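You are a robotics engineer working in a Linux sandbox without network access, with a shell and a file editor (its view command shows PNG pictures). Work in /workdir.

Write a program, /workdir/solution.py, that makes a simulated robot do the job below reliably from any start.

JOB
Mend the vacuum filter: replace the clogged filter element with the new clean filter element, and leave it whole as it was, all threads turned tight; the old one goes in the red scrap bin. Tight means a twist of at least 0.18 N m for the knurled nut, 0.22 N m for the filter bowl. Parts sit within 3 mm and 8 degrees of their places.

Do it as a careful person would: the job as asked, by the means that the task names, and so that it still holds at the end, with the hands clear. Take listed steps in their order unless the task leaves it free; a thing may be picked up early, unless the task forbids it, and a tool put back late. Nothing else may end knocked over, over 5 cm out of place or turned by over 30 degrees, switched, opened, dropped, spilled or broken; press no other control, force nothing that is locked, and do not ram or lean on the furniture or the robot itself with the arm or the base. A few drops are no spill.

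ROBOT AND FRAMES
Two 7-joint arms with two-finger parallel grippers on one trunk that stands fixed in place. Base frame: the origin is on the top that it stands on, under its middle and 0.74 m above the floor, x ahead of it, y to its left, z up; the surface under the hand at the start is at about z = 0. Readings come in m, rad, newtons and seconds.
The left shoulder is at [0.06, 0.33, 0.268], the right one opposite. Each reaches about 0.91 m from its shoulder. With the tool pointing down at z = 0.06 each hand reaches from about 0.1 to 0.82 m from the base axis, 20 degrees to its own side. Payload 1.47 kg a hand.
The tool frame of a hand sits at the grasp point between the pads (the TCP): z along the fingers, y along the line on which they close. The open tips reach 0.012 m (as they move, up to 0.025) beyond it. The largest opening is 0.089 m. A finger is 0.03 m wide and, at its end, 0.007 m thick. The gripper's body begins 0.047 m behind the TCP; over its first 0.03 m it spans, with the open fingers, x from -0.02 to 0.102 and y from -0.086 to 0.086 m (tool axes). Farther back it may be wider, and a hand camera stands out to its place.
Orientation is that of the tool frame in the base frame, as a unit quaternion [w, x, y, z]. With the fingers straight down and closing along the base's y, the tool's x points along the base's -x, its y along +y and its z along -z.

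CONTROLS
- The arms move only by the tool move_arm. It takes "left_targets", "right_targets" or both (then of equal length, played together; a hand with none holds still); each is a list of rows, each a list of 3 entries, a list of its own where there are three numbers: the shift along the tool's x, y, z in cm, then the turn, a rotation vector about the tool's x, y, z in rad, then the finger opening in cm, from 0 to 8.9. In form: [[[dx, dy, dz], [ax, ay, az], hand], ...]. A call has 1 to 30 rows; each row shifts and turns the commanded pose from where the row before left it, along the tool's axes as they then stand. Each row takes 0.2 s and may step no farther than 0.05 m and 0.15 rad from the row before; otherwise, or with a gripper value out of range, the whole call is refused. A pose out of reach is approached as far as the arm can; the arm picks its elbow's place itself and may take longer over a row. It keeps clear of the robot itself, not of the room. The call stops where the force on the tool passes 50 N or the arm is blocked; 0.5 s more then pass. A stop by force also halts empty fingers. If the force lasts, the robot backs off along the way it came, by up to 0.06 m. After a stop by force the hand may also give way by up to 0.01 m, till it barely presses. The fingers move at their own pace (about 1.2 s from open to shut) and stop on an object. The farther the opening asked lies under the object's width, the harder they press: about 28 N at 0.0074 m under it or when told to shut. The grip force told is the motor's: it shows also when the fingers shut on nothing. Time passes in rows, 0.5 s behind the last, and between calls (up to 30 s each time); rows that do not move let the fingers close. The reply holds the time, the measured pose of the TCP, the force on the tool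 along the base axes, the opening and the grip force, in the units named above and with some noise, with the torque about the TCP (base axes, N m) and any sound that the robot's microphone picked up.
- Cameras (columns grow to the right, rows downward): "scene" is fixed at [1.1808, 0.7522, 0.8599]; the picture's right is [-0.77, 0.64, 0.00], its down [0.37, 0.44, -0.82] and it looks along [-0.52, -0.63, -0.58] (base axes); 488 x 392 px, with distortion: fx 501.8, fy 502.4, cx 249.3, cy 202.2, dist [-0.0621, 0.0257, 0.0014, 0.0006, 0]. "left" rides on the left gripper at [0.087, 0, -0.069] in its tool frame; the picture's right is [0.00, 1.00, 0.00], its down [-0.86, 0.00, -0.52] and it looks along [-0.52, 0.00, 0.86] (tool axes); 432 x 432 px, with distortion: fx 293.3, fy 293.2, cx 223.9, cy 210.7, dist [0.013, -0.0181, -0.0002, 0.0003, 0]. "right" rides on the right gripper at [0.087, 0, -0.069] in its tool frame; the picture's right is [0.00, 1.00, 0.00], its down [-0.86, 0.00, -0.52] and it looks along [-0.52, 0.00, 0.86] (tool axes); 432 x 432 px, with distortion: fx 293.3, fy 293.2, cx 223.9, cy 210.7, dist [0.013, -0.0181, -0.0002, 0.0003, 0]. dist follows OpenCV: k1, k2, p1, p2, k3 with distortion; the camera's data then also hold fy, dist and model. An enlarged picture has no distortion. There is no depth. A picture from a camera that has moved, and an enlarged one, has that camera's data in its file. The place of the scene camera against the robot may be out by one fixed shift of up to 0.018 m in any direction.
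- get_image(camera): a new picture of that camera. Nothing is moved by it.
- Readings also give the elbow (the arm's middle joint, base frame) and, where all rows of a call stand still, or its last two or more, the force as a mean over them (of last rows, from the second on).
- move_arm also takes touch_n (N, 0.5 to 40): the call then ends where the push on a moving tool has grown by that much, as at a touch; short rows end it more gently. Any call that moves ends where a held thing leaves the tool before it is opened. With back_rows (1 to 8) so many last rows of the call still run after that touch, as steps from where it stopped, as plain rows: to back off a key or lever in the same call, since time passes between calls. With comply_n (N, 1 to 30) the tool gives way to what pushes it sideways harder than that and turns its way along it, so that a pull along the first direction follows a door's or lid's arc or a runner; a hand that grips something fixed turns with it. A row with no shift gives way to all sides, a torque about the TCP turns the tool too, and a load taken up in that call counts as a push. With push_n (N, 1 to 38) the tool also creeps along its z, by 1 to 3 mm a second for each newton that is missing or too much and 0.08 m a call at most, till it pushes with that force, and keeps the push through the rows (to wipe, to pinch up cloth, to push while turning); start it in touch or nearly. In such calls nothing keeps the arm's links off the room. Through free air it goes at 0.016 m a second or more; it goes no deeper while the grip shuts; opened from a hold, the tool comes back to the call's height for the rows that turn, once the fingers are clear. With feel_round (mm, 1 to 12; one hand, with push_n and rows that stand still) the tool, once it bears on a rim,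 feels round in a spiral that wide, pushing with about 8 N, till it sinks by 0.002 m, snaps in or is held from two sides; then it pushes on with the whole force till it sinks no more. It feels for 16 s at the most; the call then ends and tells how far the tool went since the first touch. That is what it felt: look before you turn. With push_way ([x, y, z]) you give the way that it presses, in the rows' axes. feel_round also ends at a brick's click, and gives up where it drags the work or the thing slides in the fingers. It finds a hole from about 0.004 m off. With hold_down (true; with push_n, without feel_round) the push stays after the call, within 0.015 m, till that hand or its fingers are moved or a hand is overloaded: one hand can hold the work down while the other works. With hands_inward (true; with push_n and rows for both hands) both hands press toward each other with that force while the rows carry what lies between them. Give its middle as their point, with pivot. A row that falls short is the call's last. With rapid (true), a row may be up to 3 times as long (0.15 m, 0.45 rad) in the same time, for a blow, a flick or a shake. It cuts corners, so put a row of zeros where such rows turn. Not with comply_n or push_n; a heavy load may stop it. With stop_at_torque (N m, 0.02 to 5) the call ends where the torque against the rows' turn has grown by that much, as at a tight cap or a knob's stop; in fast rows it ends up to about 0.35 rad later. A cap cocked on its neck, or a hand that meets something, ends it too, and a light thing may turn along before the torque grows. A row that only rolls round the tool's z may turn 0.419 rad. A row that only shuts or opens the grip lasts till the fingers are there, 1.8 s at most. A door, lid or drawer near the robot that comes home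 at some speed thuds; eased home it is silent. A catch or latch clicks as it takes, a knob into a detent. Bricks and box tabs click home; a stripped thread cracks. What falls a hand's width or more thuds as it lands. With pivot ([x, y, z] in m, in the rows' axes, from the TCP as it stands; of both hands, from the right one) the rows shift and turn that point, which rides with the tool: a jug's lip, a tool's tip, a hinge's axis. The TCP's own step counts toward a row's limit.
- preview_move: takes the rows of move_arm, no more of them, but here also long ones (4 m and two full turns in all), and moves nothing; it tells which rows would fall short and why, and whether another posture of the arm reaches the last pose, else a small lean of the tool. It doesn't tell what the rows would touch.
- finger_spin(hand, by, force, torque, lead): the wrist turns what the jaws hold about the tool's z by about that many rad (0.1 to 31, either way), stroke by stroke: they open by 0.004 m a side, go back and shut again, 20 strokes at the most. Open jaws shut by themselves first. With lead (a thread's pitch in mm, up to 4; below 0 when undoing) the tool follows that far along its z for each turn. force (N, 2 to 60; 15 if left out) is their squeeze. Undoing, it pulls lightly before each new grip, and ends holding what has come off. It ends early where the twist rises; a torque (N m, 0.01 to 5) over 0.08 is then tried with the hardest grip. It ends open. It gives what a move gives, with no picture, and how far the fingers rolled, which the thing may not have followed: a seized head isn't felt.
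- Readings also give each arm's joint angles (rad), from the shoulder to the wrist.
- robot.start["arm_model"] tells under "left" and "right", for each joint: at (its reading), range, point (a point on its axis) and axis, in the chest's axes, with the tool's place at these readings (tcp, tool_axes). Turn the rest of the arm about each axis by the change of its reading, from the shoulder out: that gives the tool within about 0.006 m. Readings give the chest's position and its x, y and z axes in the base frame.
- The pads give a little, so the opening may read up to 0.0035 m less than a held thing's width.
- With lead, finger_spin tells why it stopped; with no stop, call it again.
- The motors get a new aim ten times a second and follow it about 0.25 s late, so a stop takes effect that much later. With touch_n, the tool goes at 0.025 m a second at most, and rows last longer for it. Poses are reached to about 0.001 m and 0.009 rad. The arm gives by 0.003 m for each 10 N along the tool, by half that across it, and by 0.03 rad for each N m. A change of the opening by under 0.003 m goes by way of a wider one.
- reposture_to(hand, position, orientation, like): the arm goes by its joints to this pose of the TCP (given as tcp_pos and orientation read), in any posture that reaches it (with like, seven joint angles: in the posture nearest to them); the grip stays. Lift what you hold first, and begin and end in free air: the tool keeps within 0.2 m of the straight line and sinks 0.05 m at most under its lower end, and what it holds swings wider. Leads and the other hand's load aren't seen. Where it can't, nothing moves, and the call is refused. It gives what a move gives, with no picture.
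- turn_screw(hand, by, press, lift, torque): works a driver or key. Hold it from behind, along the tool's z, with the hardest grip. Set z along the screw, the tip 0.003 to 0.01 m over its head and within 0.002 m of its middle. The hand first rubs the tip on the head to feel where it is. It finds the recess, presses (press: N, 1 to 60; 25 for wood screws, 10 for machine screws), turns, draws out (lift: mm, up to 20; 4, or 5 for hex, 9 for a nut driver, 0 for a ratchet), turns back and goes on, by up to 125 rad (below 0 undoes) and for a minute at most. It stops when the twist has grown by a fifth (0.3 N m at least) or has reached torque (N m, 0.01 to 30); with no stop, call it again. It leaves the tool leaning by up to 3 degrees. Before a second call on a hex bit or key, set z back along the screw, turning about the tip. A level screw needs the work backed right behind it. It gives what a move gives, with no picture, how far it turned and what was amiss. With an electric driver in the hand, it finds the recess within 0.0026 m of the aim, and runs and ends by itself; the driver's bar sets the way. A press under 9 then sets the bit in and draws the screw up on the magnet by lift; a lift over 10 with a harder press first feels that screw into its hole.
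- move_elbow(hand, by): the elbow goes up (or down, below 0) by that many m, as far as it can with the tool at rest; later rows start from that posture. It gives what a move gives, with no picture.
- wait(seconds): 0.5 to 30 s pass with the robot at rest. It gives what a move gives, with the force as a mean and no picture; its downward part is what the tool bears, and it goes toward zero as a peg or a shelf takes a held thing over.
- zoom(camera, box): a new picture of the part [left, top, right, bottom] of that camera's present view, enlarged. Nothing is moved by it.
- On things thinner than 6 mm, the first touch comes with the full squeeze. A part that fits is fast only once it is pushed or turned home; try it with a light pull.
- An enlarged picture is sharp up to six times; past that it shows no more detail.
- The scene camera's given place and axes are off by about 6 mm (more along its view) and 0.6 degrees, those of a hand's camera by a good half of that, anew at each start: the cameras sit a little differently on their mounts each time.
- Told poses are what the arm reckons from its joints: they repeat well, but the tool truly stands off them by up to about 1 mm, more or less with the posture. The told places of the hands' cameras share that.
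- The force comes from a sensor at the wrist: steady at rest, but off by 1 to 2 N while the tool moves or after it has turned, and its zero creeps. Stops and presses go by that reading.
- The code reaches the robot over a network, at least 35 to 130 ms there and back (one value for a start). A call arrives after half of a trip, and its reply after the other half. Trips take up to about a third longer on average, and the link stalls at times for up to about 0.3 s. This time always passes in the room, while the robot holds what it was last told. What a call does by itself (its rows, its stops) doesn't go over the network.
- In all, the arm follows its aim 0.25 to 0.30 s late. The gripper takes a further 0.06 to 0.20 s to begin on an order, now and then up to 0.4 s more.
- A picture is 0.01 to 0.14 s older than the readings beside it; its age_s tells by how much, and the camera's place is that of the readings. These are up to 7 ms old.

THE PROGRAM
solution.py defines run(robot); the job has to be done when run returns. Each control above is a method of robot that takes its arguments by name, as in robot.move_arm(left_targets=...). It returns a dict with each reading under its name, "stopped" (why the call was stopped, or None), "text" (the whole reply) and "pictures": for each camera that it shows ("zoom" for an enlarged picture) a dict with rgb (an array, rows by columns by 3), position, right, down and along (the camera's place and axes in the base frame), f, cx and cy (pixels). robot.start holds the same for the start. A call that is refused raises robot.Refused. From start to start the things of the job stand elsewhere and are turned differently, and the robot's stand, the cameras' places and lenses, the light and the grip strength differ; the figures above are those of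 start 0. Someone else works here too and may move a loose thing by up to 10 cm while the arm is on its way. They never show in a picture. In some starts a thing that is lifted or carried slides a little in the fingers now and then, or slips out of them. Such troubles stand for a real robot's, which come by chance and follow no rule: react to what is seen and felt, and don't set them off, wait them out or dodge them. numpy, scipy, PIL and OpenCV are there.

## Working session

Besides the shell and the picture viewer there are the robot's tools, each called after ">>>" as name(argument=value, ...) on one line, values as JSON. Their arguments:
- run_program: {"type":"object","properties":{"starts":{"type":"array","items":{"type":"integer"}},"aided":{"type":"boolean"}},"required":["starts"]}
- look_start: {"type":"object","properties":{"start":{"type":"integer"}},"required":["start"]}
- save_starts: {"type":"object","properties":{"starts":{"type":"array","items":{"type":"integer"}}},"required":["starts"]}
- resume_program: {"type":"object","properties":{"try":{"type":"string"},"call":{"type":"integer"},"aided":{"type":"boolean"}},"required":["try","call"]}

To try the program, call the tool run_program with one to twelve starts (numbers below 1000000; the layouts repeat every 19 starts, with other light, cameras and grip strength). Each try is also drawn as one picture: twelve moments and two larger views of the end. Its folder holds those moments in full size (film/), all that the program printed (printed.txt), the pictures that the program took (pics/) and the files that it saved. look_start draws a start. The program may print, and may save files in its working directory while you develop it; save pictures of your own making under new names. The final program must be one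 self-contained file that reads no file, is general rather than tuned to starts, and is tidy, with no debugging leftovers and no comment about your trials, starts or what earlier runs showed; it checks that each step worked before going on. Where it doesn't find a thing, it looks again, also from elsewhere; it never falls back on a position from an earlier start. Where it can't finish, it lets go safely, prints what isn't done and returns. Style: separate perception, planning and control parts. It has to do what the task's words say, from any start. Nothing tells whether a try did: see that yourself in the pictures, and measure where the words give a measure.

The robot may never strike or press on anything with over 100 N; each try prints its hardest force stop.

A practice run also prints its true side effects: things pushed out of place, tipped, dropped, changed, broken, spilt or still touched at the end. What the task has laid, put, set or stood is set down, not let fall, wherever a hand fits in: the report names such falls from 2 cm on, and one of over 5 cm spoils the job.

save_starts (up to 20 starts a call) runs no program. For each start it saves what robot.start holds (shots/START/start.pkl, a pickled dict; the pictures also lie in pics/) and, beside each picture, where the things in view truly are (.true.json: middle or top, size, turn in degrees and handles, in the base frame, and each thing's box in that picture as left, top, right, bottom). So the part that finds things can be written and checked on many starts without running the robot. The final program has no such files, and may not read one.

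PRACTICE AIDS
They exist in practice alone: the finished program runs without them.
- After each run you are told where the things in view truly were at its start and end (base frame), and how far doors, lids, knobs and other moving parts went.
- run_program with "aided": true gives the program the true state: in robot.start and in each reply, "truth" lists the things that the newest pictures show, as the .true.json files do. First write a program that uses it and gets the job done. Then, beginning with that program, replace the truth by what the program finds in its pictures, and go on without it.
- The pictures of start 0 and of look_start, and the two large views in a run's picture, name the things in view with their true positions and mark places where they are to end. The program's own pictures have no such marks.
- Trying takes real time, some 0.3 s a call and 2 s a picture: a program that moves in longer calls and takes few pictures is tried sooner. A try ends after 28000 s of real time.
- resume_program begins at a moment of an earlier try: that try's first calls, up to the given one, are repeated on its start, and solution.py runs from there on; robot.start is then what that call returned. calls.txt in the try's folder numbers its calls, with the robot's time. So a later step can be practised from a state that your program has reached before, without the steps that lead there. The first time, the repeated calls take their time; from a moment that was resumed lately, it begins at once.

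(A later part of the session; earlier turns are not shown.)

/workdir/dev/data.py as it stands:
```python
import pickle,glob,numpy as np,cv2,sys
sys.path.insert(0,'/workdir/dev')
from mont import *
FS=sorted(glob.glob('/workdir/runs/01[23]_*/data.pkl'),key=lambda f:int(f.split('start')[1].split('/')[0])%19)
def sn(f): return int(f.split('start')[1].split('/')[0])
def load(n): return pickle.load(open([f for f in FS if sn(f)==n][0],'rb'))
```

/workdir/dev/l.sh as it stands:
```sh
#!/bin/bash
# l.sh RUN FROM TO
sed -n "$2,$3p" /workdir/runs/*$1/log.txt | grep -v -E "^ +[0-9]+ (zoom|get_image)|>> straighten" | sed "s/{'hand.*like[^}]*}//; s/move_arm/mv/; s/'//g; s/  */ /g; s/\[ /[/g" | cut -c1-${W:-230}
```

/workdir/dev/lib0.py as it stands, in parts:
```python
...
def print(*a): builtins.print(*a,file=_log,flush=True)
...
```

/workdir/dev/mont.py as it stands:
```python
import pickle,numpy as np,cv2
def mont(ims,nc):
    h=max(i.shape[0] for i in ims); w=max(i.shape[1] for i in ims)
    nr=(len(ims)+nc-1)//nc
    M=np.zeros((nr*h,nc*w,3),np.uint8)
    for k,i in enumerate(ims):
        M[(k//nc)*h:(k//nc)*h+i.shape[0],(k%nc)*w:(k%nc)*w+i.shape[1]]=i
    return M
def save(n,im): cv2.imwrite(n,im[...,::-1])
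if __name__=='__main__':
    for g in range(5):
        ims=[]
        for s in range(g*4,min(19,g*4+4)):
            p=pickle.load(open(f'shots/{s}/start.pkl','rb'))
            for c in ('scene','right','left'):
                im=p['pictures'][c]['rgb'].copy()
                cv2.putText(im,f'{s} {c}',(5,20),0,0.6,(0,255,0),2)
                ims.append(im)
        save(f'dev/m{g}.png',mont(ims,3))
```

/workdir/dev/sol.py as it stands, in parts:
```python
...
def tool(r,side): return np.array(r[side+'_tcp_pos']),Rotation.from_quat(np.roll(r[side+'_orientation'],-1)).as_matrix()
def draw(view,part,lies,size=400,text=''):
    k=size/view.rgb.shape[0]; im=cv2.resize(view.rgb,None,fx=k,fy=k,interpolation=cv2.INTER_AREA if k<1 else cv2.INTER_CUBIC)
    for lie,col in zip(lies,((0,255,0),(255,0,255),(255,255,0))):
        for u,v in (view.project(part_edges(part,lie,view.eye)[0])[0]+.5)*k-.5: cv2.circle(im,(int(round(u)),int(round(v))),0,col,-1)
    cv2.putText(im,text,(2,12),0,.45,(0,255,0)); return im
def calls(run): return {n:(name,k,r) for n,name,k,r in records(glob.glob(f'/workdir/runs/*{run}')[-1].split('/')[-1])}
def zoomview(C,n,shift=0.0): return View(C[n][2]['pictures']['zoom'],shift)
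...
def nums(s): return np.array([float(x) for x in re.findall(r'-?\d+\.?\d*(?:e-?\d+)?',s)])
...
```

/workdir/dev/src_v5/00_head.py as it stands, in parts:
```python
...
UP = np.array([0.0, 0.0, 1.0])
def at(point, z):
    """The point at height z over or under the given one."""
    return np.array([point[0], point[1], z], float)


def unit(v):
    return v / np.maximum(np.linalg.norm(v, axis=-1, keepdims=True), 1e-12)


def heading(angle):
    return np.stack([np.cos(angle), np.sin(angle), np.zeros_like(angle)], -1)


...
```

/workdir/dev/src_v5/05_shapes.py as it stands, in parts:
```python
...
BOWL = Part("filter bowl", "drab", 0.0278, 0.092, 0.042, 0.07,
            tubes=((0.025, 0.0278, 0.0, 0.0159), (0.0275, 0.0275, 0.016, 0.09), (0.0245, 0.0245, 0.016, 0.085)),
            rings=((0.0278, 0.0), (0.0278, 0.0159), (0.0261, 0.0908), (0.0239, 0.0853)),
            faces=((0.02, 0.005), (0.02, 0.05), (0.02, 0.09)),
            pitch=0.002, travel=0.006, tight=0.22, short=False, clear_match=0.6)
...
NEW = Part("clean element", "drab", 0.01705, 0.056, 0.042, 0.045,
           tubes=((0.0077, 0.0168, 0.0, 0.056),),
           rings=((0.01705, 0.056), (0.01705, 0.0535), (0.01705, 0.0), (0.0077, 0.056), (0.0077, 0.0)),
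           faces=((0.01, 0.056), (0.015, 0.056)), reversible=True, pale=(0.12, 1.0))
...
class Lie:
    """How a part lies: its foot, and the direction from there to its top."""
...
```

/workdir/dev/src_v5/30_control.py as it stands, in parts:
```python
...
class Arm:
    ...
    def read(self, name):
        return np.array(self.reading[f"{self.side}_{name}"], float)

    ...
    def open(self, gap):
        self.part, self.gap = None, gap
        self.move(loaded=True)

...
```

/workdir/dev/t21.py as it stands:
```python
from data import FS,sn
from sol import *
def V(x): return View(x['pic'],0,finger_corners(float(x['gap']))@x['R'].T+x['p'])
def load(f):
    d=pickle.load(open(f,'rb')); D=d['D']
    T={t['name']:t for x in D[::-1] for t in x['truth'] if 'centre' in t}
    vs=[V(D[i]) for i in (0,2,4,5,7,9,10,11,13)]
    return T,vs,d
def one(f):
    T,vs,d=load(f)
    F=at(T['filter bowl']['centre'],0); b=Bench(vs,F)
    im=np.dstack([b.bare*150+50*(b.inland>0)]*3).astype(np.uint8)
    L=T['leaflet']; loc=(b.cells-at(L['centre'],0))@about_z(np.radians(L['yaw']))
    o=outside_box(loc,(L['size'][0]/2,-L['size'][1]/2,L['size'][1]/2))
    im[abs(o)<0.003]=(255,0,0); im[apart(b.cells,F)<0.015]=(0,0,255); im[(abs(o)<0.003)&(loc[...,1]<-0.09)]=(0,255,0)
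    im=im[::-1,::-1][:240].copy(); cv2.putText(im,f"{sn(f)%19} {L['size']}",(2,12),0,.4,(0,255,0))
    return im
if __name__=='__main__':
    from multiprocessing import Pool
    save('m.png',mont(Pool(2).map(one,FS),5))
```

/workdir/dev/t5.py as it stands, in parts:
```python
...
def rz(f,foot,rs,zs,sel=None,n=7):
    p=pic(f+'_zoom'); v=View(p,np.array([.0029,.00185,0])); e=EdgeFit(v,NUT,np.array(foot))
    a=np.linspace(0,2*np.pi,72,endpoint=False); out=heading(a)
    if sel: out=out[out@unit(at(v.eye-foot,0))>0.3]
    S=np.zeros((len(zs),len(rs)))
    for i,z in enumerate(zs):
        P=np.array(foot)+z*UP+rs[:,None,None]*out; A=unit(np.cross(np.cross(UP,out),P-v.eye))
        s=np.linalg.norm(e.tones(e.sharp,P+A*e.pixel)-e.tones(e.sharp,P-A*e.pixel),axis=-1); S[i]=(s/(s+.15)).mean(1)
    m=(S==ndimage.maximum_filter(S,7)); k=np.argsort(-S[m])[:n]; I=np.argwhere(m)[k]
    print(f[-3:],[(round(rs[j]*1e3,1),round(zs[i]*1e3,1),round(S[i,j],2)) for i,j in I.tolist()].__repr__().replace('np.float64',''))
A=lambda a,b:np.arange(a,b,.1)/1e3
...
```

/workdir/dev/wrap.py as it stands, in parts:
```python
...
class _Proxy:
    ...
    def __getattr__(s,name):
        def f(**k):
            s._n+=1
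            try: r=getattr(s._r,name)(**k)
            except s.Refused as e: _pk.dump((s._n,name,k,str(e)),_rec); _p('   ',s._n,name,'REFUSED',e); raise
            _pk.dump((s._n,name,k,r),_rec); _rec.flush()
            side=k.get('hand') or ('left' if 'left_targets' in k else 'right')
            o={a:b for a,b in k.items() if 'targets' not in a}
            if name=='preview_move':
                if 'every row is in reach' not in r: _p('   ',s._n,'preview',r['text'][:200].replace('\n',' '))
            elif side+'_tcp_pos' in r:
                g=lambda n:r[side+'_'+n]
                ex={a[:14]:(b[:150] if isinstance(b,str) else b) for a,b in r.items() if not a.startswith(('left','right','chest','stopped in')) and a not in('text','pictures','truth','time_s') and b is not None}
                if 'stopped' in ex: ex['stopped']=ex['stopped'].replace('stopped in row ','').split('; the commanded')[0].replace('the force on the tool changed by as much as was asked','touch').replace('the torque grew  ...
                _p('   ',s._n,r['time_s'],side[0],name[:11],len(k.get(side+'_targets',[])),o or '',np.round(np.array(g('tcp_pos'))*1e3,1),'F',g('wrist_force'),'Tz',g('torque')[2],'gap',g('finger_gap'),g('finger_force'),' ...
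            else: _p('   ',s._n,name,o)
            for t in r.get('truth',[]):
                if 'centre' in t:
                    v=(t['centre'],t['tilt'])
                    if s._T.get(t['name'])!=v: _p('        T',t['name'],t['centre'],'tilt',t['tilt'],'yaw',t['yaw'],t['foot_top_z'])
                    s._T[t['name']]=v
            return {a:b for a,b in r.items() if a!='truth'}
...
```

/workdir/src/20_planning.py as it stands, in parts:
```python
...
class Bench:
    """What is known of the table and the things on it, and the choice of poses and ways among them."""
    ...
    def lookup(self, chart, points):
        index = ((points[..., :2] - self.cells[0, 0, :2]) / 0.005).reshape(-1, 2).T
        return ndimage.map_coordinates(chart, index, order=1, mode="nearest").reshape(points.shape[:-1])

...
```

View /workdir/runs/036_start247/film.png

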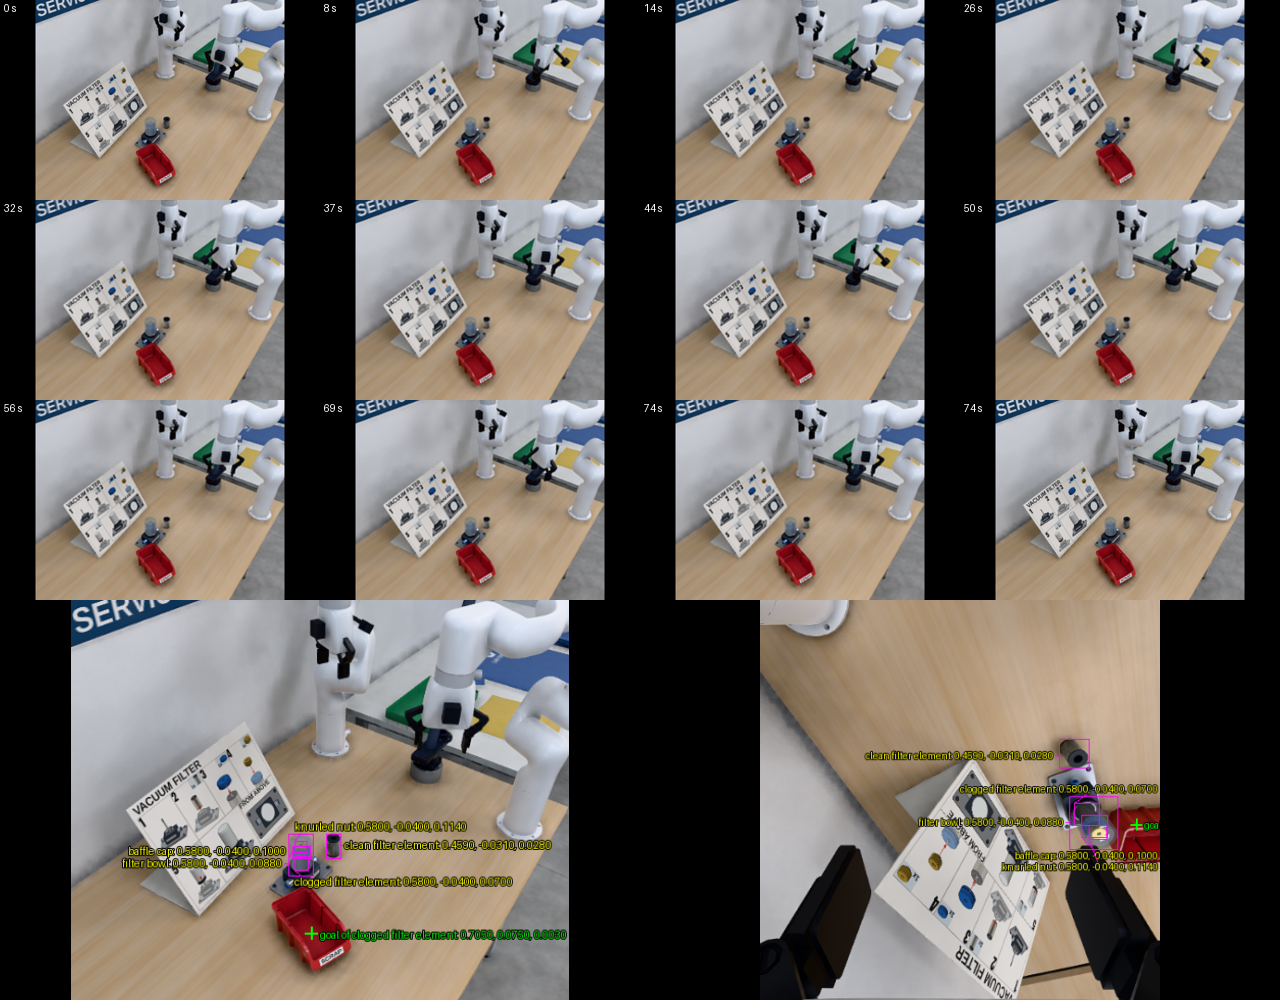

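```bash
cd /workdir && sed -i "s/'stopped in'))/'stopped in','stops so','hardest press','stopped (')) /" dev/wrap.py; sed -i "s/s\/move_arm\/mv\/;/s\/move_arm\/mv\/; s\/.stops so far.*\/\/; s\/.hardest press.*\/\/;/" dev/l.sh; cd dev; cat > t28.py <<'EOF'
from sol import *
C=calls('036_start247')
r=C[0][2]; print({k:v for k,v in r.items() if k.startswith('right') and k[6:] in('tcp_pos','joint angles','elbow')})
r=C[7][2]; print(r['stopped'],r['right_elbow'],r['right_joint angles'],C[7][1]['like'])
print([ (j['point'],j['axis']) for j in C[0][2]['arm_model']['right']['joints']] if 'joints' in C[0][2]['arm_model']['right'] else C[0][2]['arm_model']['right'])
EOF
python3 t28.py; W=260 ./l.sh 036_start253 226 256
```

```text
{'right_tcp_pos': [0.2783, -0.1573, 0.4156], 'right_joint angles': [0.403, -0.625, 0.159, 2.042, 0.094, 1.719, -2.597], 'right_elbow': [-0.0621, -0.3729, 0.536]}
stopped (right hand): the arm was blocked (forearm on something outside); the commanded pose is now the measured one [-0.063, -0.3729, 0.5361] [0.401, -0.627, 0.159, 2.04, 0.091, 1.723, -2.47] [0.6692985900768467, 0.2, 0.0, 1.8, 0.0, 1.1, -2.1000000000000005]
{'at': [0.40282, -0.62518, 0.15952, 2.04204, 0.0939, 1.71915, -2.5967], 'range': [[-3.05433, 3.05433], [-2.02458, 2.05949], [-3.05433, 3.05433], [-0.05236, 3.15905], [-3.05433, 3.05433], [-1.65806, 3.10669], [-3.05433, 3.05433]], 'point': [[0.06, -0.33, 0.0], [0.06, -0.33, 0.0], [-0.0977, -0.3972, 0.2376], [-0.0623, -0.3731, 0.268], [0.2137, -0.1967, 0.3945], [0.2137, -0.1967, 0.3945], [0.2785, -0.1573, 0.2974]], 'axis': [[0.0, 0.0, 1.0], [-0.392, 0.92, 0.0], [-0.5383, -0.2294, 0.8109], [-0.5055, 0.8578, -0.0929], [0.8452, 0.5139, 0.1466], [-0.5195, 0.8545, -0.0003], [-0.0009, -0.0008, -1.0]], 'slides': [False, False, False, False, False,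 False, False], 'tcp': [0.2784, -0.1574, 0.1476], 'tool_axes': [[-1.0, -0.0015, 0.0009], [-0.0015, 1.0, -0.0008], [-0.0009, -0.0008, -1.0]]}
 148 258.2 l mv 11 [355.3 41.6 329.7] F [-0.1, 0.1, 0.2] Tz -0.01 gap 0.059 0.0 q [0.9 -0.2 -0.2 2. -0. 1.4 2.4] el 0.01 
 149 261.8 l reposture_t 0 [356.5 41.9 329.7] F [0.2, 0.3, 0.2] Tz 0.01 gap 0.059 0.1 q [0.9 -0.2 -0.1 2. -0. 1.4 0. ] el 0.01 
 150 263.4 l mv 5 [362.1 134.6 329.5] F [-0.1, 0.1, 0.0] Tz 0.01 gap 0.059 0.0 q [0.8 -0.4 -0.2 2.1 -0.1 1.4 0.1] el 0.03 
 151 265.8 l mv 9 [245.2 209.9 629.7] F [0.3, -0.3, -0.4] Tz 0.02 gap 0.059 0.1 q [0.8 -0.2 -0.1 0.9 -0. 2.4 0.1] el 0.01 
 = reachable [[0.0056,Pose[795.9 30.1 59.4],0.44,0.50]] [0.0056,Pose[795.9 30.1 59.4],0.44,0.50] 0.1s
>> take_off [clogged element,0.0000]
 153 267.6 r mv 16 [252.4 -220.2 507.5] F [-0.9, -1.1, 0.0] Tz 0.09 gap 0.0889 0.2 q [0.4 -0.6 0. 1.7 0. 2. -0. ] el 0.01 {stopped: 5 (right hand): the arm was blocked, the right fore: , 
!! take_off Trouble(the right arm did not get where it was sent)
>> scrap []
 154 269.3 r mv 13 [252.1 -218.9 505.4] F [-1.1, -1.5, 0.2] Tz 0.09 gap 0.0889 0.1 q [0.4 -0.6 0. 1.7 0. 2. -0. ] el 0.01 {stopped: 3 (right hand): the arm was blocked (forearm on something outside), the right fore: , 
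!! scrap Trouble(the right arm did not get where it was sent)
>> scrap []
 155 271.8 r mv 13 [253.9 -215.3 502.7] F [-1.4, -1.4, -0.1] Tz 0.08 gap 0.0889 0.1 q [0.4 -0.6 0.1 1.8 0.1 2. -0.1] el 0.03 {stopped: 3 (right hand): the arm was blocked (forearm on something outside), the right fore: , 
!! scrap Trouble(the right arm did not get where it was sent)
>> scrap []
 156 274.7 r mv 13 [255.5 -213.7 445.3] F [-0.9, -1.4, 0.1] Tz 0.09 gap 0.0889 0.0 q [0.3 -0.7 0.1 2. 0.1 1.9 -0.1] el 0.05 {stopped: 4 (right hand): the arm was blocked (forearm on something outside), the right fore: , 
!! scrap Trouble(the right arm did not get where it was sent)
>> scrap []
 157 278.3 r mv 11 [373.4 -153. 330.3] F [-1.2, -1.4, 0.2] Tz 0.09 gap 0.0889 0.1 q [0.2 -0.4 0.2 2.1 0.1 1.4 -0.1] el 0.03 {
 158 280.7 r mv 9 [251.2 -222. 629.8] F [-1.1, -1.3, -0.6] Tz 0.09 gap 0.0889 0.1 q [0.2 -0.2 0.2 0.9 0.1 2.4 -0.1] el 0.01 {
 = reachable [[0.0016,Pose[795.5 31.5 59.4],0.20,0.50]] [0.0016,Pose[795.5 31.5 59.4],0.20,0.50] 0.1s
 160 285.0 l mv 15 [362.4 133.9 329.1] F [0.3, 0.2, 0.3] Tz 0.02 gap 0.059 0.0 q [0.8 -0.4 -0.1 2.1 -0.1 1.4 0.1] el 0.02 {
 161 287.4 l mv 9 [244.4 210.9 628.8] F [0.4, 0.4, -0.3] Tz 0.01 gap 0.059 0.1 q [0.7 -0.2 -0.1 1. -0. 2.4 0. ] el 0.01 {
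```

```bash
cd /workdir/dev; cat > t29.py <<'EOF'
from sol import *
from collections import defaultdict
D={}
for f in glob.glob('/workdir/shots/*/start.pkl'): D[int(f.split('/')[-2])]=pickle.load(open(f,'rb'))
for f in glob.glob('/workdir/runs/0[23]*/rec.pkl'):
    try: s=pickle.load(open(f,'rb'))[3]
    except Exception: continue
    if s['time_s']==0: D[int(f.split('/')[-2].split('start')[1])]=s
L=defaultdict(list)
for n,s in D.items(): L[n%19].append(np.r_[s['left_tcp_pos'],s['right_tcp_pos'],s['right_elbow'][1],s['right_joint angles'][1]])
np.set_printoptions(precision=2)
for k in sorted(L): a=np.array(L[k]); print(k,len(a),a.min(0),a.max(0))
from t21 import *
for f in FS:
    if sn(f)%19 in (0,1,6,7,9,11,13,16,18):
        T,vs,d=load(f); F=at(T['filter bowl']['centre'],0); b=Bench(vs,F); w=heading(np.radians(T['filter bowl']['yaw']+90))
        t=np.arange(0,0.6,0.005); print(sn(f)%19,w,[t[(b.lookup(b.inland,F+s*np.cross(UP,w)+t[:,None]*w)>0).sum()-1] for s in(-.3,-.15,0,.15,.3)])
EOF
python3 t29.py | sed 's/np.float64//g'
```

```text
0 7 [ 0.35  0.13  0.32  0.28 -0.23  0.31 -0.37 -0.62] [ 0.37  0.17  0.41  0.41 -0.13  0.42 -0.36 -0.36]
1 3 [ 0.37  0.11  0.32  0.36 -0.22  0.32 -0.37 -0.46] [ 0.46  0.23  0.38  0.41 -0.15  0.36 -0.35 -0.39]
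2 3 [ 0.35  0.42  0.34  0.32  0.03  0.33 -0.29 -0.02] [ 0.35  0.53  0.4   0.39  0.08  0.4  -0.25  0.16]
3 5 [ 0.32  0.05  0.34  0.31 -0.28  0.36 -0.52 -0.81] [ 0.46  0.11  0.41  0.42 -0.2   0.42 -0.46 -0.61]
4 3 [ 0.35  0.14  0.32  0.38 -0.11  0.36 -0.38 -0.32] [ 0.37  0.17  0.39  0.38 -0.1   0.4  -0.37 -0.3 ]
5 4 [ 0.37  0.08  0.32  0.33 -0.21  0.34 -0.48 -0.72] [ 0.38  0.12  0.39  0.35 -0.17  0.38 -0.44 -0.55]
6 5 [ 0.37  0.12  0.32  0.34 -0.19  0.31 -0.38 -0.52] [ 0.37  0.14  0.35  0.37 -0.14  0.42 -0.36 -0.37]
7 6 [ 0.32  0.34  0.32  0.33 -0.33  0.35 -0.57 -1.11] [ 0.43  0.51  0.38  0.43 -0.33  0.36 -0.09 -0.62]
8 3 [ 0.36  0.12  0.38  0.34 -0.22  0.31 -0.48 -0.64] [ 0.37  0.15  0.41  0.41 -0.19  0.38 -0.46 -0.62]
9 3 [ 0.37  0.1   0.32  0.31 -0.26  0.34 -0.48 -0.73] [ 0.38  0.11  0.39  0.44 -0.23  0.42 -0.46 -0.56]
10 4 [ 0.37  0.11  0.34  0.31 -0.24  0.32 -0.49 -0.75] [ 0.38  0.13  0.4   0.41 -0.19  0.42 -0.46 -0.6 ]
11 3 [ 0.31  0.24  0.32  0.37 -0.12  0.32 -0.38 -0.34] [ 0.48  0.31  0.41  0.39 -0.05  0.38 -0.32 -0.16]
12 3 [ 0.36  0.14  0.31  0.37 -0.12  0.32 -0.39 -0.37] [ 0.37  0.16  0.33  0.38 -0.1   0.37 -0.37 -0.3 ]
13 3 [ 0.36  0.12  0.35  0.35 -0.18  0.32 -0.37 -0.5 ] [ 0.37  0.16  0.4   0.36 -0.15  0.37 -0.37 -0.45]
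14 3 [ 0.37  0.08  0.32  0.32 -0.22  0.37 -0.48 -0.71] [ 0.38  0.13  0.4   0.33 -0.21  0.41 -0.47 -0.69]
15 3 [ 0.36  0.14  0.36  0.36 -0.16  0.33 -0.43 -0.52] [ 0.36  0.15  0.41  0.37 -0.14  0.35 -0.41 -0.43]
16 3 [ 0.36  0.1   0.36  0.34 -0.19  0.36 -0.37 -0.53] [ 0.38  0.14  0.4   0.36 -0.15  0.39 -0.36 -0.42]
17 3 [ 0.36  0.08  0.32  0.34 -0.19  0.33 -0.46 -0.65] [ 0.38  0.14  0.42  0.36 -0.16  0.37 -0.43 -0.52]
18 4 [ 0.36  0.1   0.36  0.35 -0.23  0.31 -0.37 -0.51] [ 0.38  0.16  0.41  0.4  -0.15  0.4  -0.36 -0.42]
0 [-0. -1.  0.] [(0.44), (0.44), (0.44), (0.43), (0.43)]
1 [-0. -1.  0.] [(0.445), (0.445), (0.44), (0.395), (0.355)]
6 [-0. -1.  0.] [(0.45), (0.45), (0.45), (0.44), (0.435)]
7 [1. 0. 0.] [(0.44), (0.44), (0.44), (0.44), (0.44)]
9 [ 0.71 -0.71  0.  ] [(0.445), (0.445), (0.445), (0.445), (0.445)]
9 [ 0.71 -0.71  0.  ] [(0.44), (0.44), (0.44), (0.44), (0.445)]
11 [ 0.71 -0.71  0.  ] [(0.445), (0.44), (0.445), (0.445), (0.445)]
13 [-0. -1.  0.] [(0.445), (0.445), (0.445), (0.44), (0.435)]
16 [-0. -1.  0.] [(0.435), (0.435), (0.435), (0.43), (0.425)]
16 [-0. -1.  0.] [(0.45), (0.46), (0.46), (0.45), (0.45)]
18 [-0. -1.  0.] [(0.445), (0.445), (0.445), (0.44), (0.435)]
```

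```bash
cd /workdir/dev; W=170 ./l.sh 036_start243 360 372 | sed 's/ q \[.*el / el /'; echo ...; W=170 ./l.sh 036_start243 498 548 | sed 's/ q \[.*el / el /'; for d in ../runs/03[56]*; do echo -n "$(( ${d##*start} % 19 )):"; awk '/^>> scrap/{f=1;next} f&&/^>> take_off/{exit} f&&/reachable/{split($0,a,"\\]\\] \\["); printf " %s",substr(a[2],1,6)}' $d/log.txt; echo -n " | "; done
```

```text
 = grip Lie[0.1 0. 27. ][0. -0. -1.]
 222 374.9 r mv 2 {touch_n: 12} [350.8 71.5 34.7] F [0.2, -0.3, -0.9] Tz 0.0 gap 0.0253 27.0 el 0.0 
 223 375.7 r mv 1 [350.8 71.1 44.2] F [0.7, -0.5, -0.1] Tz 0.0 gap 0.0253 26.7 el 0.0 
>> put_on []
 = reachable [[0.0250,Pose[240.8 -19.4 138.5],3.44,0.00]] [0.0250,Pose[240.8 -19.4 138.5],3.44,0.00] 0.0s
 225 379.1 r mv 13 [240.7 -19.4 154.7] F [0.3, 0.7, -0.3] Tz -0.01 gap 0.0253 26.5 el 0.0 
 = fit_held [knurled nut] [0.9329,Lie[240.5 -19.2 120.1][-0. -0. 1.]] 0.3s
>> take [knurled nut,Lie[240.5 -19.2 120.1][-0. -0. 1.]]
 = grip Lie[0.2 0. 34.6][0. -0. -1.]
!! put_on Trouble(the knurled nut has slid in the fingers)
 227 380.3 r mv 1 [240.7 -19.9 162.6] F [0.1, -0.2, -0.2] Tz -0.01 gap 0.0253 27.1 el 0.0 
...
>> install [filter bowl]
>> fetch [filter bowl,right,0.0000]
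>> pick_up [filter bowl,right,0.0000]
 = reachable [[0.0250,Pose[311.1 -149.2 83. ],3.02,0.00]] [0.0250,Pose[311.1 -149.2 83. ],3.02,0.00] 0.1s
 = reachable [[0.0250,Pose[311.1 -149.2 83. ],3.02,0.00]] [0.0250,Pose[311.1 -149.2 83. ],3.02,0.00] 0.1s
 318 528.8 r mv 4 [275.8 -84.8 161.4] F [-0.6, 0.8, -0.4] Tz 0.01 gap 0.0743 0.1 el 0.03 
 319 531.2 r reposture_t 0 [275.9 -85.1 161. ] F [0.5, -0.1, 0.1] Tz 0.0 gap 0.0743 0.1 el 0.02 
 320 533.0 r mv 5 [310.3 -149.7 124.7] F [-0.2, 0.0, 0.3] Tz 0.01 gap 0.0743 0.0 el 0.01 
 = fit_near [filter bowl] [0.7497,Lie[311.4 -148.6 -0. ][-0. 0. 1.]] 0.2s
 322 534.1 r mv 1 [311.3 -148.1 124.9] F [-0.5, 0.1, 0.4] Tz 0.0 gap 0.0743 0.0 el 0.01 
 323 536.6 r mv 9 {touch_n: 4} [310.9 -148.4 82.8] F [0.3, 0.0, 0.2] Tz 0.0 gap 0.0743 0.0 el 0.01 
 = fit_near [filter bowl] [0.6721,Lie[311.5 -148.5 -0. ][-0. 0. 1.]] 0.2s
 325 538.2 r mv 1 [310.8 -148.4 82.9] F [-0.2, -0.1, 0.4] Tz 0.0 gap 0.0557 27.3 el 0.01 
>> lift [filter bowl,Lie[311.5 -148.5 0. ][0. 0. 1.]]
>> take [filter bowl,Lie[311.5 -148.5 0. ][0. 0. 1.]]
 = grip Lie[-0.5 0. 82.9][-0. -0. -1.]
 326 539.3 r mv 2 {touch_n: 12} [311.3 -148.5 90.1] F [0.0, 0.0, -0.6] Tz 0.0 gap 0.0557 27.2 el 0.01 
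 327 540.1 r mv 1 [311.4 -148.4 99.7] F [0.0, 0.2, -0.8] Tz 0.0 gap 0.0557 27.1 el 0.01 
>> put_on []
 = reachable [[0.0250,Pose[240.3 -19.5 130.9],3.44,0.00]] [0.0250,Pose[240.3 -19.5 130.9],3.44,0.00] 0.0s
 329 543.7 r mv 14 [240.1 -19.5 219.1] F [1.8, -0.8, 1.2] Tz -0.01 gap 0.0557 26.5 el 0.03 
 = fit_held [filter bowl] [0.2935,Lie[252.9 -15.5 143.1][-0. -0. 1.]] 0.4s
 331 545.0 r mv 1 [240.5 -19.7 211.3] F [1.9, -0.7, 1.6] Tz -0.01 gap 0.0557 26.2 el 0.03 
 332 546.5 r mv 18 {touch_n: 3} [240.5 -20.1 200.6] F [0.3, 0.2, -1.2] Tz -0.01 gap 0.0552 25.9 el 0.03 {stopped: 4 (right hand): touch}
 = fit_held [filter bowl] [0.3420,Lie[223.4 -24.6 113. ][0.33 0.1 0.94]] 0.4s
 334 553.0 r mv 1 {push_n: 8, feel_round: 4} [248.9 -15.7 177.3] F [0.8, 0.2, 0.0] Tz -0.02 gap 0.0552 26.6 el 0.03 {stopped: 1 (right ha
 = fit_held [filter bowl] [0.3409,Lie[287.3 -3.5 109.9][-0.41 -0.13 0.9 ]] 0.4s
!! put_on Trouble(the filter bowl does not go on)
 336 554.7 r mv 3 [248.5 -15.9 221.6] F [-0.7, 0.0, -0.9] Tz -0.02 gap 0.0552 25.9 el 0.04 
>> install [filter bowl]
>> fetch [filter bowl,right,0.0000]
>> put_on []
 = reachable [[0.0250,Pose[240.3 -19.5 130.9],3.44,0.00]] [0.0250,Pose[240.3 -19.5 130.9],3.44,0.00] 0.0s
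 338 555.9 r mv 2 [240.1 -19.9 219.2] F [-0.1, 0.3, -1.0] Tz -0.01 gap 0.0552 25.7 el 0.03 
 = fit_held [filter bowl] [0.3653,Lie[272.3 -9.6 146.9][-0.33 -0.1 0.94]] 0.4s
 340 557.2 r mv 1 [240.3 -19.6 211.4] F [0.0, 0.4, -0.8] Tz 0.0 gap 0.0552 26.3 el 0.03 
 341 559.1 r mv 18 {touch_n: 3} [240.7 -19.6 191. ] F [-0.2, 0.4, -0.5] Tz -0.01 gap 0.0552 26.2 el 0.03 {stopped: 6 (right hand): touch}
 = fit_held [filter bowl] [0.3138,Lie[269.9 -10. 99.8][-0.34 -0.11 0.93]] 0.4s
 343 565.0 r mv 1 {push_n: 8, feel_round: 4} [244.8 -16.5 181.1] F [1.0, 0.0, 0.1] Tz 0.0 gap 0.0547 25.4 el 0.03 {stopped: 1 (right han
 = fit_held [filter bowl] [0.2871,Lie[234.3 -19.9 90. ][0.28 0.09 0.95]] 0.4s
!! put_on Trouble(the filter bowl does not go on)
 345 566.8 r mv 3 [244.6 -16.3 219.9] F [-0.4, 0.4, -0.7] Tz -0.01 gap 0.0547 25.2 el 0.03 
0: 0.0160 | 1: 0.0093 | 2: 0.0168 | 3: 0.0173 | 4: 0.0162 | 5: 0.0170 | 6: 0.0032 | 7: -0.014 0.0096 | 8: 0.0172 | 9: 0.0169 | 10: 0.0171 | 11: 0.0172 | 12: 0.0171 | 13: 0.0143 | 14: 0.0173 | 15: 0.0167 | 16: 0.0121 | 17: 0.0169 | 18: 0.0008 | 0: | 3: 0.0173 | 6: 0.0016 0.0056 | 7: -0.004 0.0077 | 10: 0.0171 | 
```

```bash
cd /workdir/dev; grep -E "^ +(33[035]|339) zoom" ../runs/036_start243/log.txt; cat > t27.py <<'EOF'
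from sol import *
C=calls('036_start243')
ims=[]
for n in (324,330,335):
    p,R=tool(C[n-1][2],'right')
    ims.append(draw(zoomview(C,n),BOWL,[Lie(p+R@[0,0,0.083],UP)],500,str(n)))
print([r[0] for r in np.round(np.array([[r[0],r[1]] for r in C[329][1]['right_targets']]),1).tolist()], C[329][2]['right_torque'],C[327][2]['right_torque'])
save('m.png',mont(ims,3))
EOF
python3 t27.py; grep -h "fit_held" ../runs/03[0256]*/log.txt | awk '{split($5,a,","); printf "%s %s\n",$4,substr(a[1],2,3)}' | sort | uniq -c | awk '{printf "%s%s:%s ",$2,$3,$1}'
```

```text
    330 zoom {'camera': 'right', 'box': [90, 142, 362, 414]}
    333 zoom {'camera': 'right', 'box': [90, 142, 362, 414]}
    335 zoom {'camera': 'right', 'box': [90, 142, 362, 414]}
    339 zoom {'camera': 'right', 'box': [90, 142, 362, 414]}
[[0.0, 0.0, -2.0], [0.0, 0.0, -2.0], [0.0, 0.0, -2.0], [1.1, 1.5, 0.0], [1.0, 1.6, 0.0], [0.9, 1.6, 0.0], [0.8, 1.6, 0.0], [0.0, 0.0, -2.0], [0.0, 0.0, -2.0], [0.0, 0.0, -2.0], [0.7, 1.7, 0.0], [0.6, 1.7, 0.0], [0.6, 1.8, 0.0], [0.5, 1.8, 0.0]] [-0.06, -0.13, -0.01] [-0.03, 0.01, 0.0]
bowl]0.1:1 bowl]0.2:18 bowl]0.3:6 bowl]0.4:1 bowl]0.5:9 bowl]0.6:60 bowl]0.7:2 cap]0.7:1 cap]0.8:64 cap]0.9:26 element]0.6:6 element]0.7:36 element]0.8:49 element]0.9:5 nut]0.8:11 nut]0.9:68 
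```

View /workdir/dev/m.png

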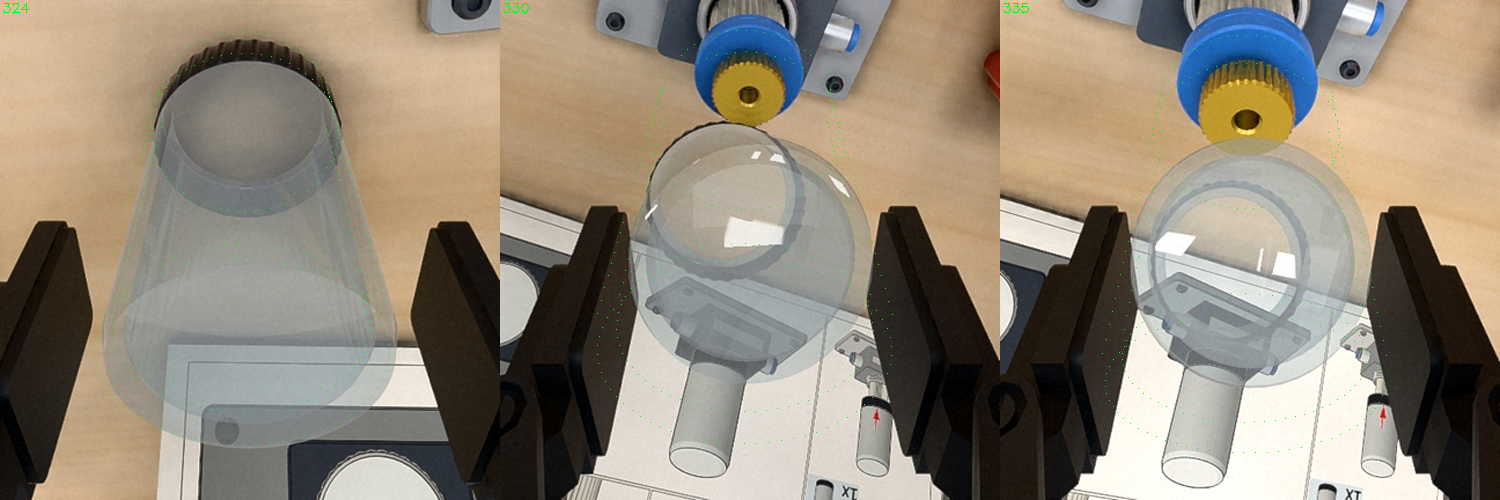

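```bash
cd /workdir/dev; cat > slides.py <<'EOF'
from sol import *
for d in sorted(glob.glob('/workdir/runs/'+sys.argv[1])):
    g=None;held=False
    if not os.path.exists(d+'/log.txt'): continue
    for l in open(d+'/log.txt'):
        if '= fit_held' in l: held=True; name=l.split('[')[1].split(']')[0]
        elif l.startswith('>> lift') or l.startswith('>> pick_up') or l.startswith('>> take_off'): held=False
        elif '= grip Lie' in l:
            x=nums(l)
            if held and g is not None and (abs(x[:3]-g[:3]).max()>2.5): print(d[-12:],name,np.round(x-g,2))
            g=x
EOF
python3 slides.py '0[23]*'
```

```text
021_start133 knurled nut [-3.3  -0.    0.2   0.15  0.    0.01]
026_start100 knurled nut [-2.7  0.   3.7  0.   0.   0. ]
026_start100 clean element [-3.  -0.  -0.8  0.   0.   0. ]
027_start191 clogged element [-3.1  0.   2.8  0.   0.   0. ]
027_start192 clean element [-2.9  -0.    0.3   0.08  0.    0.  ]
027_start195 filter bowl [-0.1  0.  13.2  0.  -0.   0. ]
027_start195 clean element [ 2.6 -0.  -2.   0.   0.   0. ]
027_start196 clogged element [-2.9  0.   5.1  0.   0.   0. ]
027_start196 baffle cap [-3.4   0.    5.   -0.02  0.   -0.04]
031_start217 clean element [-4.6   0.    0.6   0.04 -0.    0.  ]
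032_start212 filter bowl [1.  0.  3.1 0.  0.  0. ]
032_start216 clean element [-0.8 -0.  -4.2  0.   0.   0. ]
032_start223 clean element [-7.5   0.    0.7   0.09  0.    0.  ]
033_start219 filter bowl [-2.8  0.   9.8  0.  -0.   0. ]
034_start212 clogged element [-3.1  0.   0.7  0.   0.   0. ]
034_start219 knurled nut [-1.2  0.   6.2  0.   0.   0. ]
035_start232 clean element [-7.2   0.    0.4   0.11  0.    0.01]
036_start240 clean element [-8.2   0.    0.5   0.11  0.    0.01]
036_start243 knurled nut [0.1 0.  7.6 0.  0.  0. ]
036_start253 clean element [-7.6   0.   -0.4   0.11  0.    0.01]
```

```bash
cd /workdir/dev; for r in 036_start240 036_start253 035_start232; do n=$(grep -n "fit_held .clean" ../runs/$r/log.txt | head -1 | cut -d: -f1); sed -n "$((n-1))p" ../runs/$r/log.txt; W=150 ./l.sh $r $n $((n+10)) | grep -v "take \[" | sed 's/ q \[.*el / el /'; done; cat > t27.py <<'EOF'
from sol import *
ims=[]
for r in ('036_start240','036_start253','035_start232'):
    C=calls(r); L=open(f'/workdir/runs/{r}/log.txt').read().split('\n')
    sh=nums([l for l in L if '= stud' in l][-1])[3:]
    i=[i for i,l in enumerate(L) if 'fit_held [clean' in l][0]; n=int(L[i-1].split()[0]); x=nums(L[i]); side=C[n][1]['camera']
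    g=nums([l for l in L[:i] if '= grip Lie' in l][-1])
    p,R=tool(C[n-1][2],side); v=zoomview(C,n,R@sh); e=Lie(p+R@g[:3]/1e3,R@g[3:])
    ims.append(draw(v,NEW,[Lie(x[1:4]/1e3,unit(x[4:7])),e],600,str(n)))
save('m.png',mont(ims,3))
EOF
python3 t27.py
```

```text
    177 zoom {'camera': 'right', 'box': [127, 179, 322, 374]}
 = fit_held [clean element] [0.8595,Lie[390.8 30.9 126.3][-0.01 -0. 1. ]] 0.3s
 = grip Lie[0.4 0. 58.7][-0. 0. -1.]
 178 294.9 r mv 1 [390.7 30.3 177.9] F [0.0, 0.0, -0.1] Tz 0.0 gap 0.034 24.9 el -0.02 
 179 298.9 r mv 17 {touch_n: 7} [390.1 30.3 105.9] F [0.0, 0.0, -0.2] Tz 0.0 gap 0.034 25.7 el -0.03 {stopped: 17 (ri
 = fit_held [clean element] [0.7981,Lie[390.8 30.8 47.3][-0. -0. 1.]] 0.3s
 = grip Lie[0.7 -0. 58.6][-0. 0. -1.]
 181 316.7 r mv 1 {push_n: 8, feel_round: 4} [393.2 30.4 100.2] F [-3.9, 1.9, 10.0] Tz 0.01 gap 0.034 26.2 el -0.03 {
    228 zoom {'camera': 'left', 'box': [132, 171, 322, 361]}
 = fit_held [clean element] [0.8816,Lie[580.3 -39. 127.7][-0. -0. 1.]] 0.3s
 = grip Lie[-1.2 -0. 58.8][0. -0. -1.]
 229 416.4 l mv 1 [581.4 -40.5 179.1] F [0.0, 0.0, 0.1] Tz 0.01 gap 0.0338 25.2 el -0.0 {
 230 420.5 l mv 17 {touch_n: 7} [580.9 -41. 105.5] F [-0.3, -0.2, -0.6] Tz -0.01 gap 0.0338 25.1 el -0.0 {stopped: 17 (
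 = fit_held [clean element] [0.8028,Lie[580.8 -40.2 46.8][-0. -0. 1.]] 0.3s
 = grip Lie[-0.7 -0. 58.8][0. -0. -1.]
 232 438.5 l mv 1 {push_n: 8, feel_round: 4} [583.5 -43.3 99.9] F [-5.5, 6.2, 9.4] Tz 0.01 gap 0.0338 25.3 el -0.0 {th
    183 zoom {'camera': 'right', 'box': [128, 177, 324, 372]}
 = fit_held [clean element] [0.7273,Lie[288.9 31. 127.1][0. 0. 1.]] 0.3s
 = grip Lie[0. -0. 57.7][0. -0. -1.]
 184 310.6 r mv 1 [289.2 30.3 175.9] F [-0.3, 0.2, -0.9] Tz 0.0 gap 0.0329 27.3 el 0.01 
 185 314.5 r mv 17 {touch_n: 7} [289.3 29.8 105.3] F [0.6, 0.0, 0.0] Tz 0.0 gap 0.0329 27.4 el -0.01 {stopped: 16 (rig
 = fit_held [clean element] [0.6462,Lie[288.7 30.6 48.1][0. 0. 1.]] 0.3s
 = grip Lie[0.4 -0. 57.2][0. -0. -1.]
 187 332.8 r mv 1 {push_n: 8, feel_round: 4} [290.8 30.9 99.6] F [-4.7, 2.8, 7.7] Tz 0.02 gap 0.0329 27.5 el -0.01 {t
```

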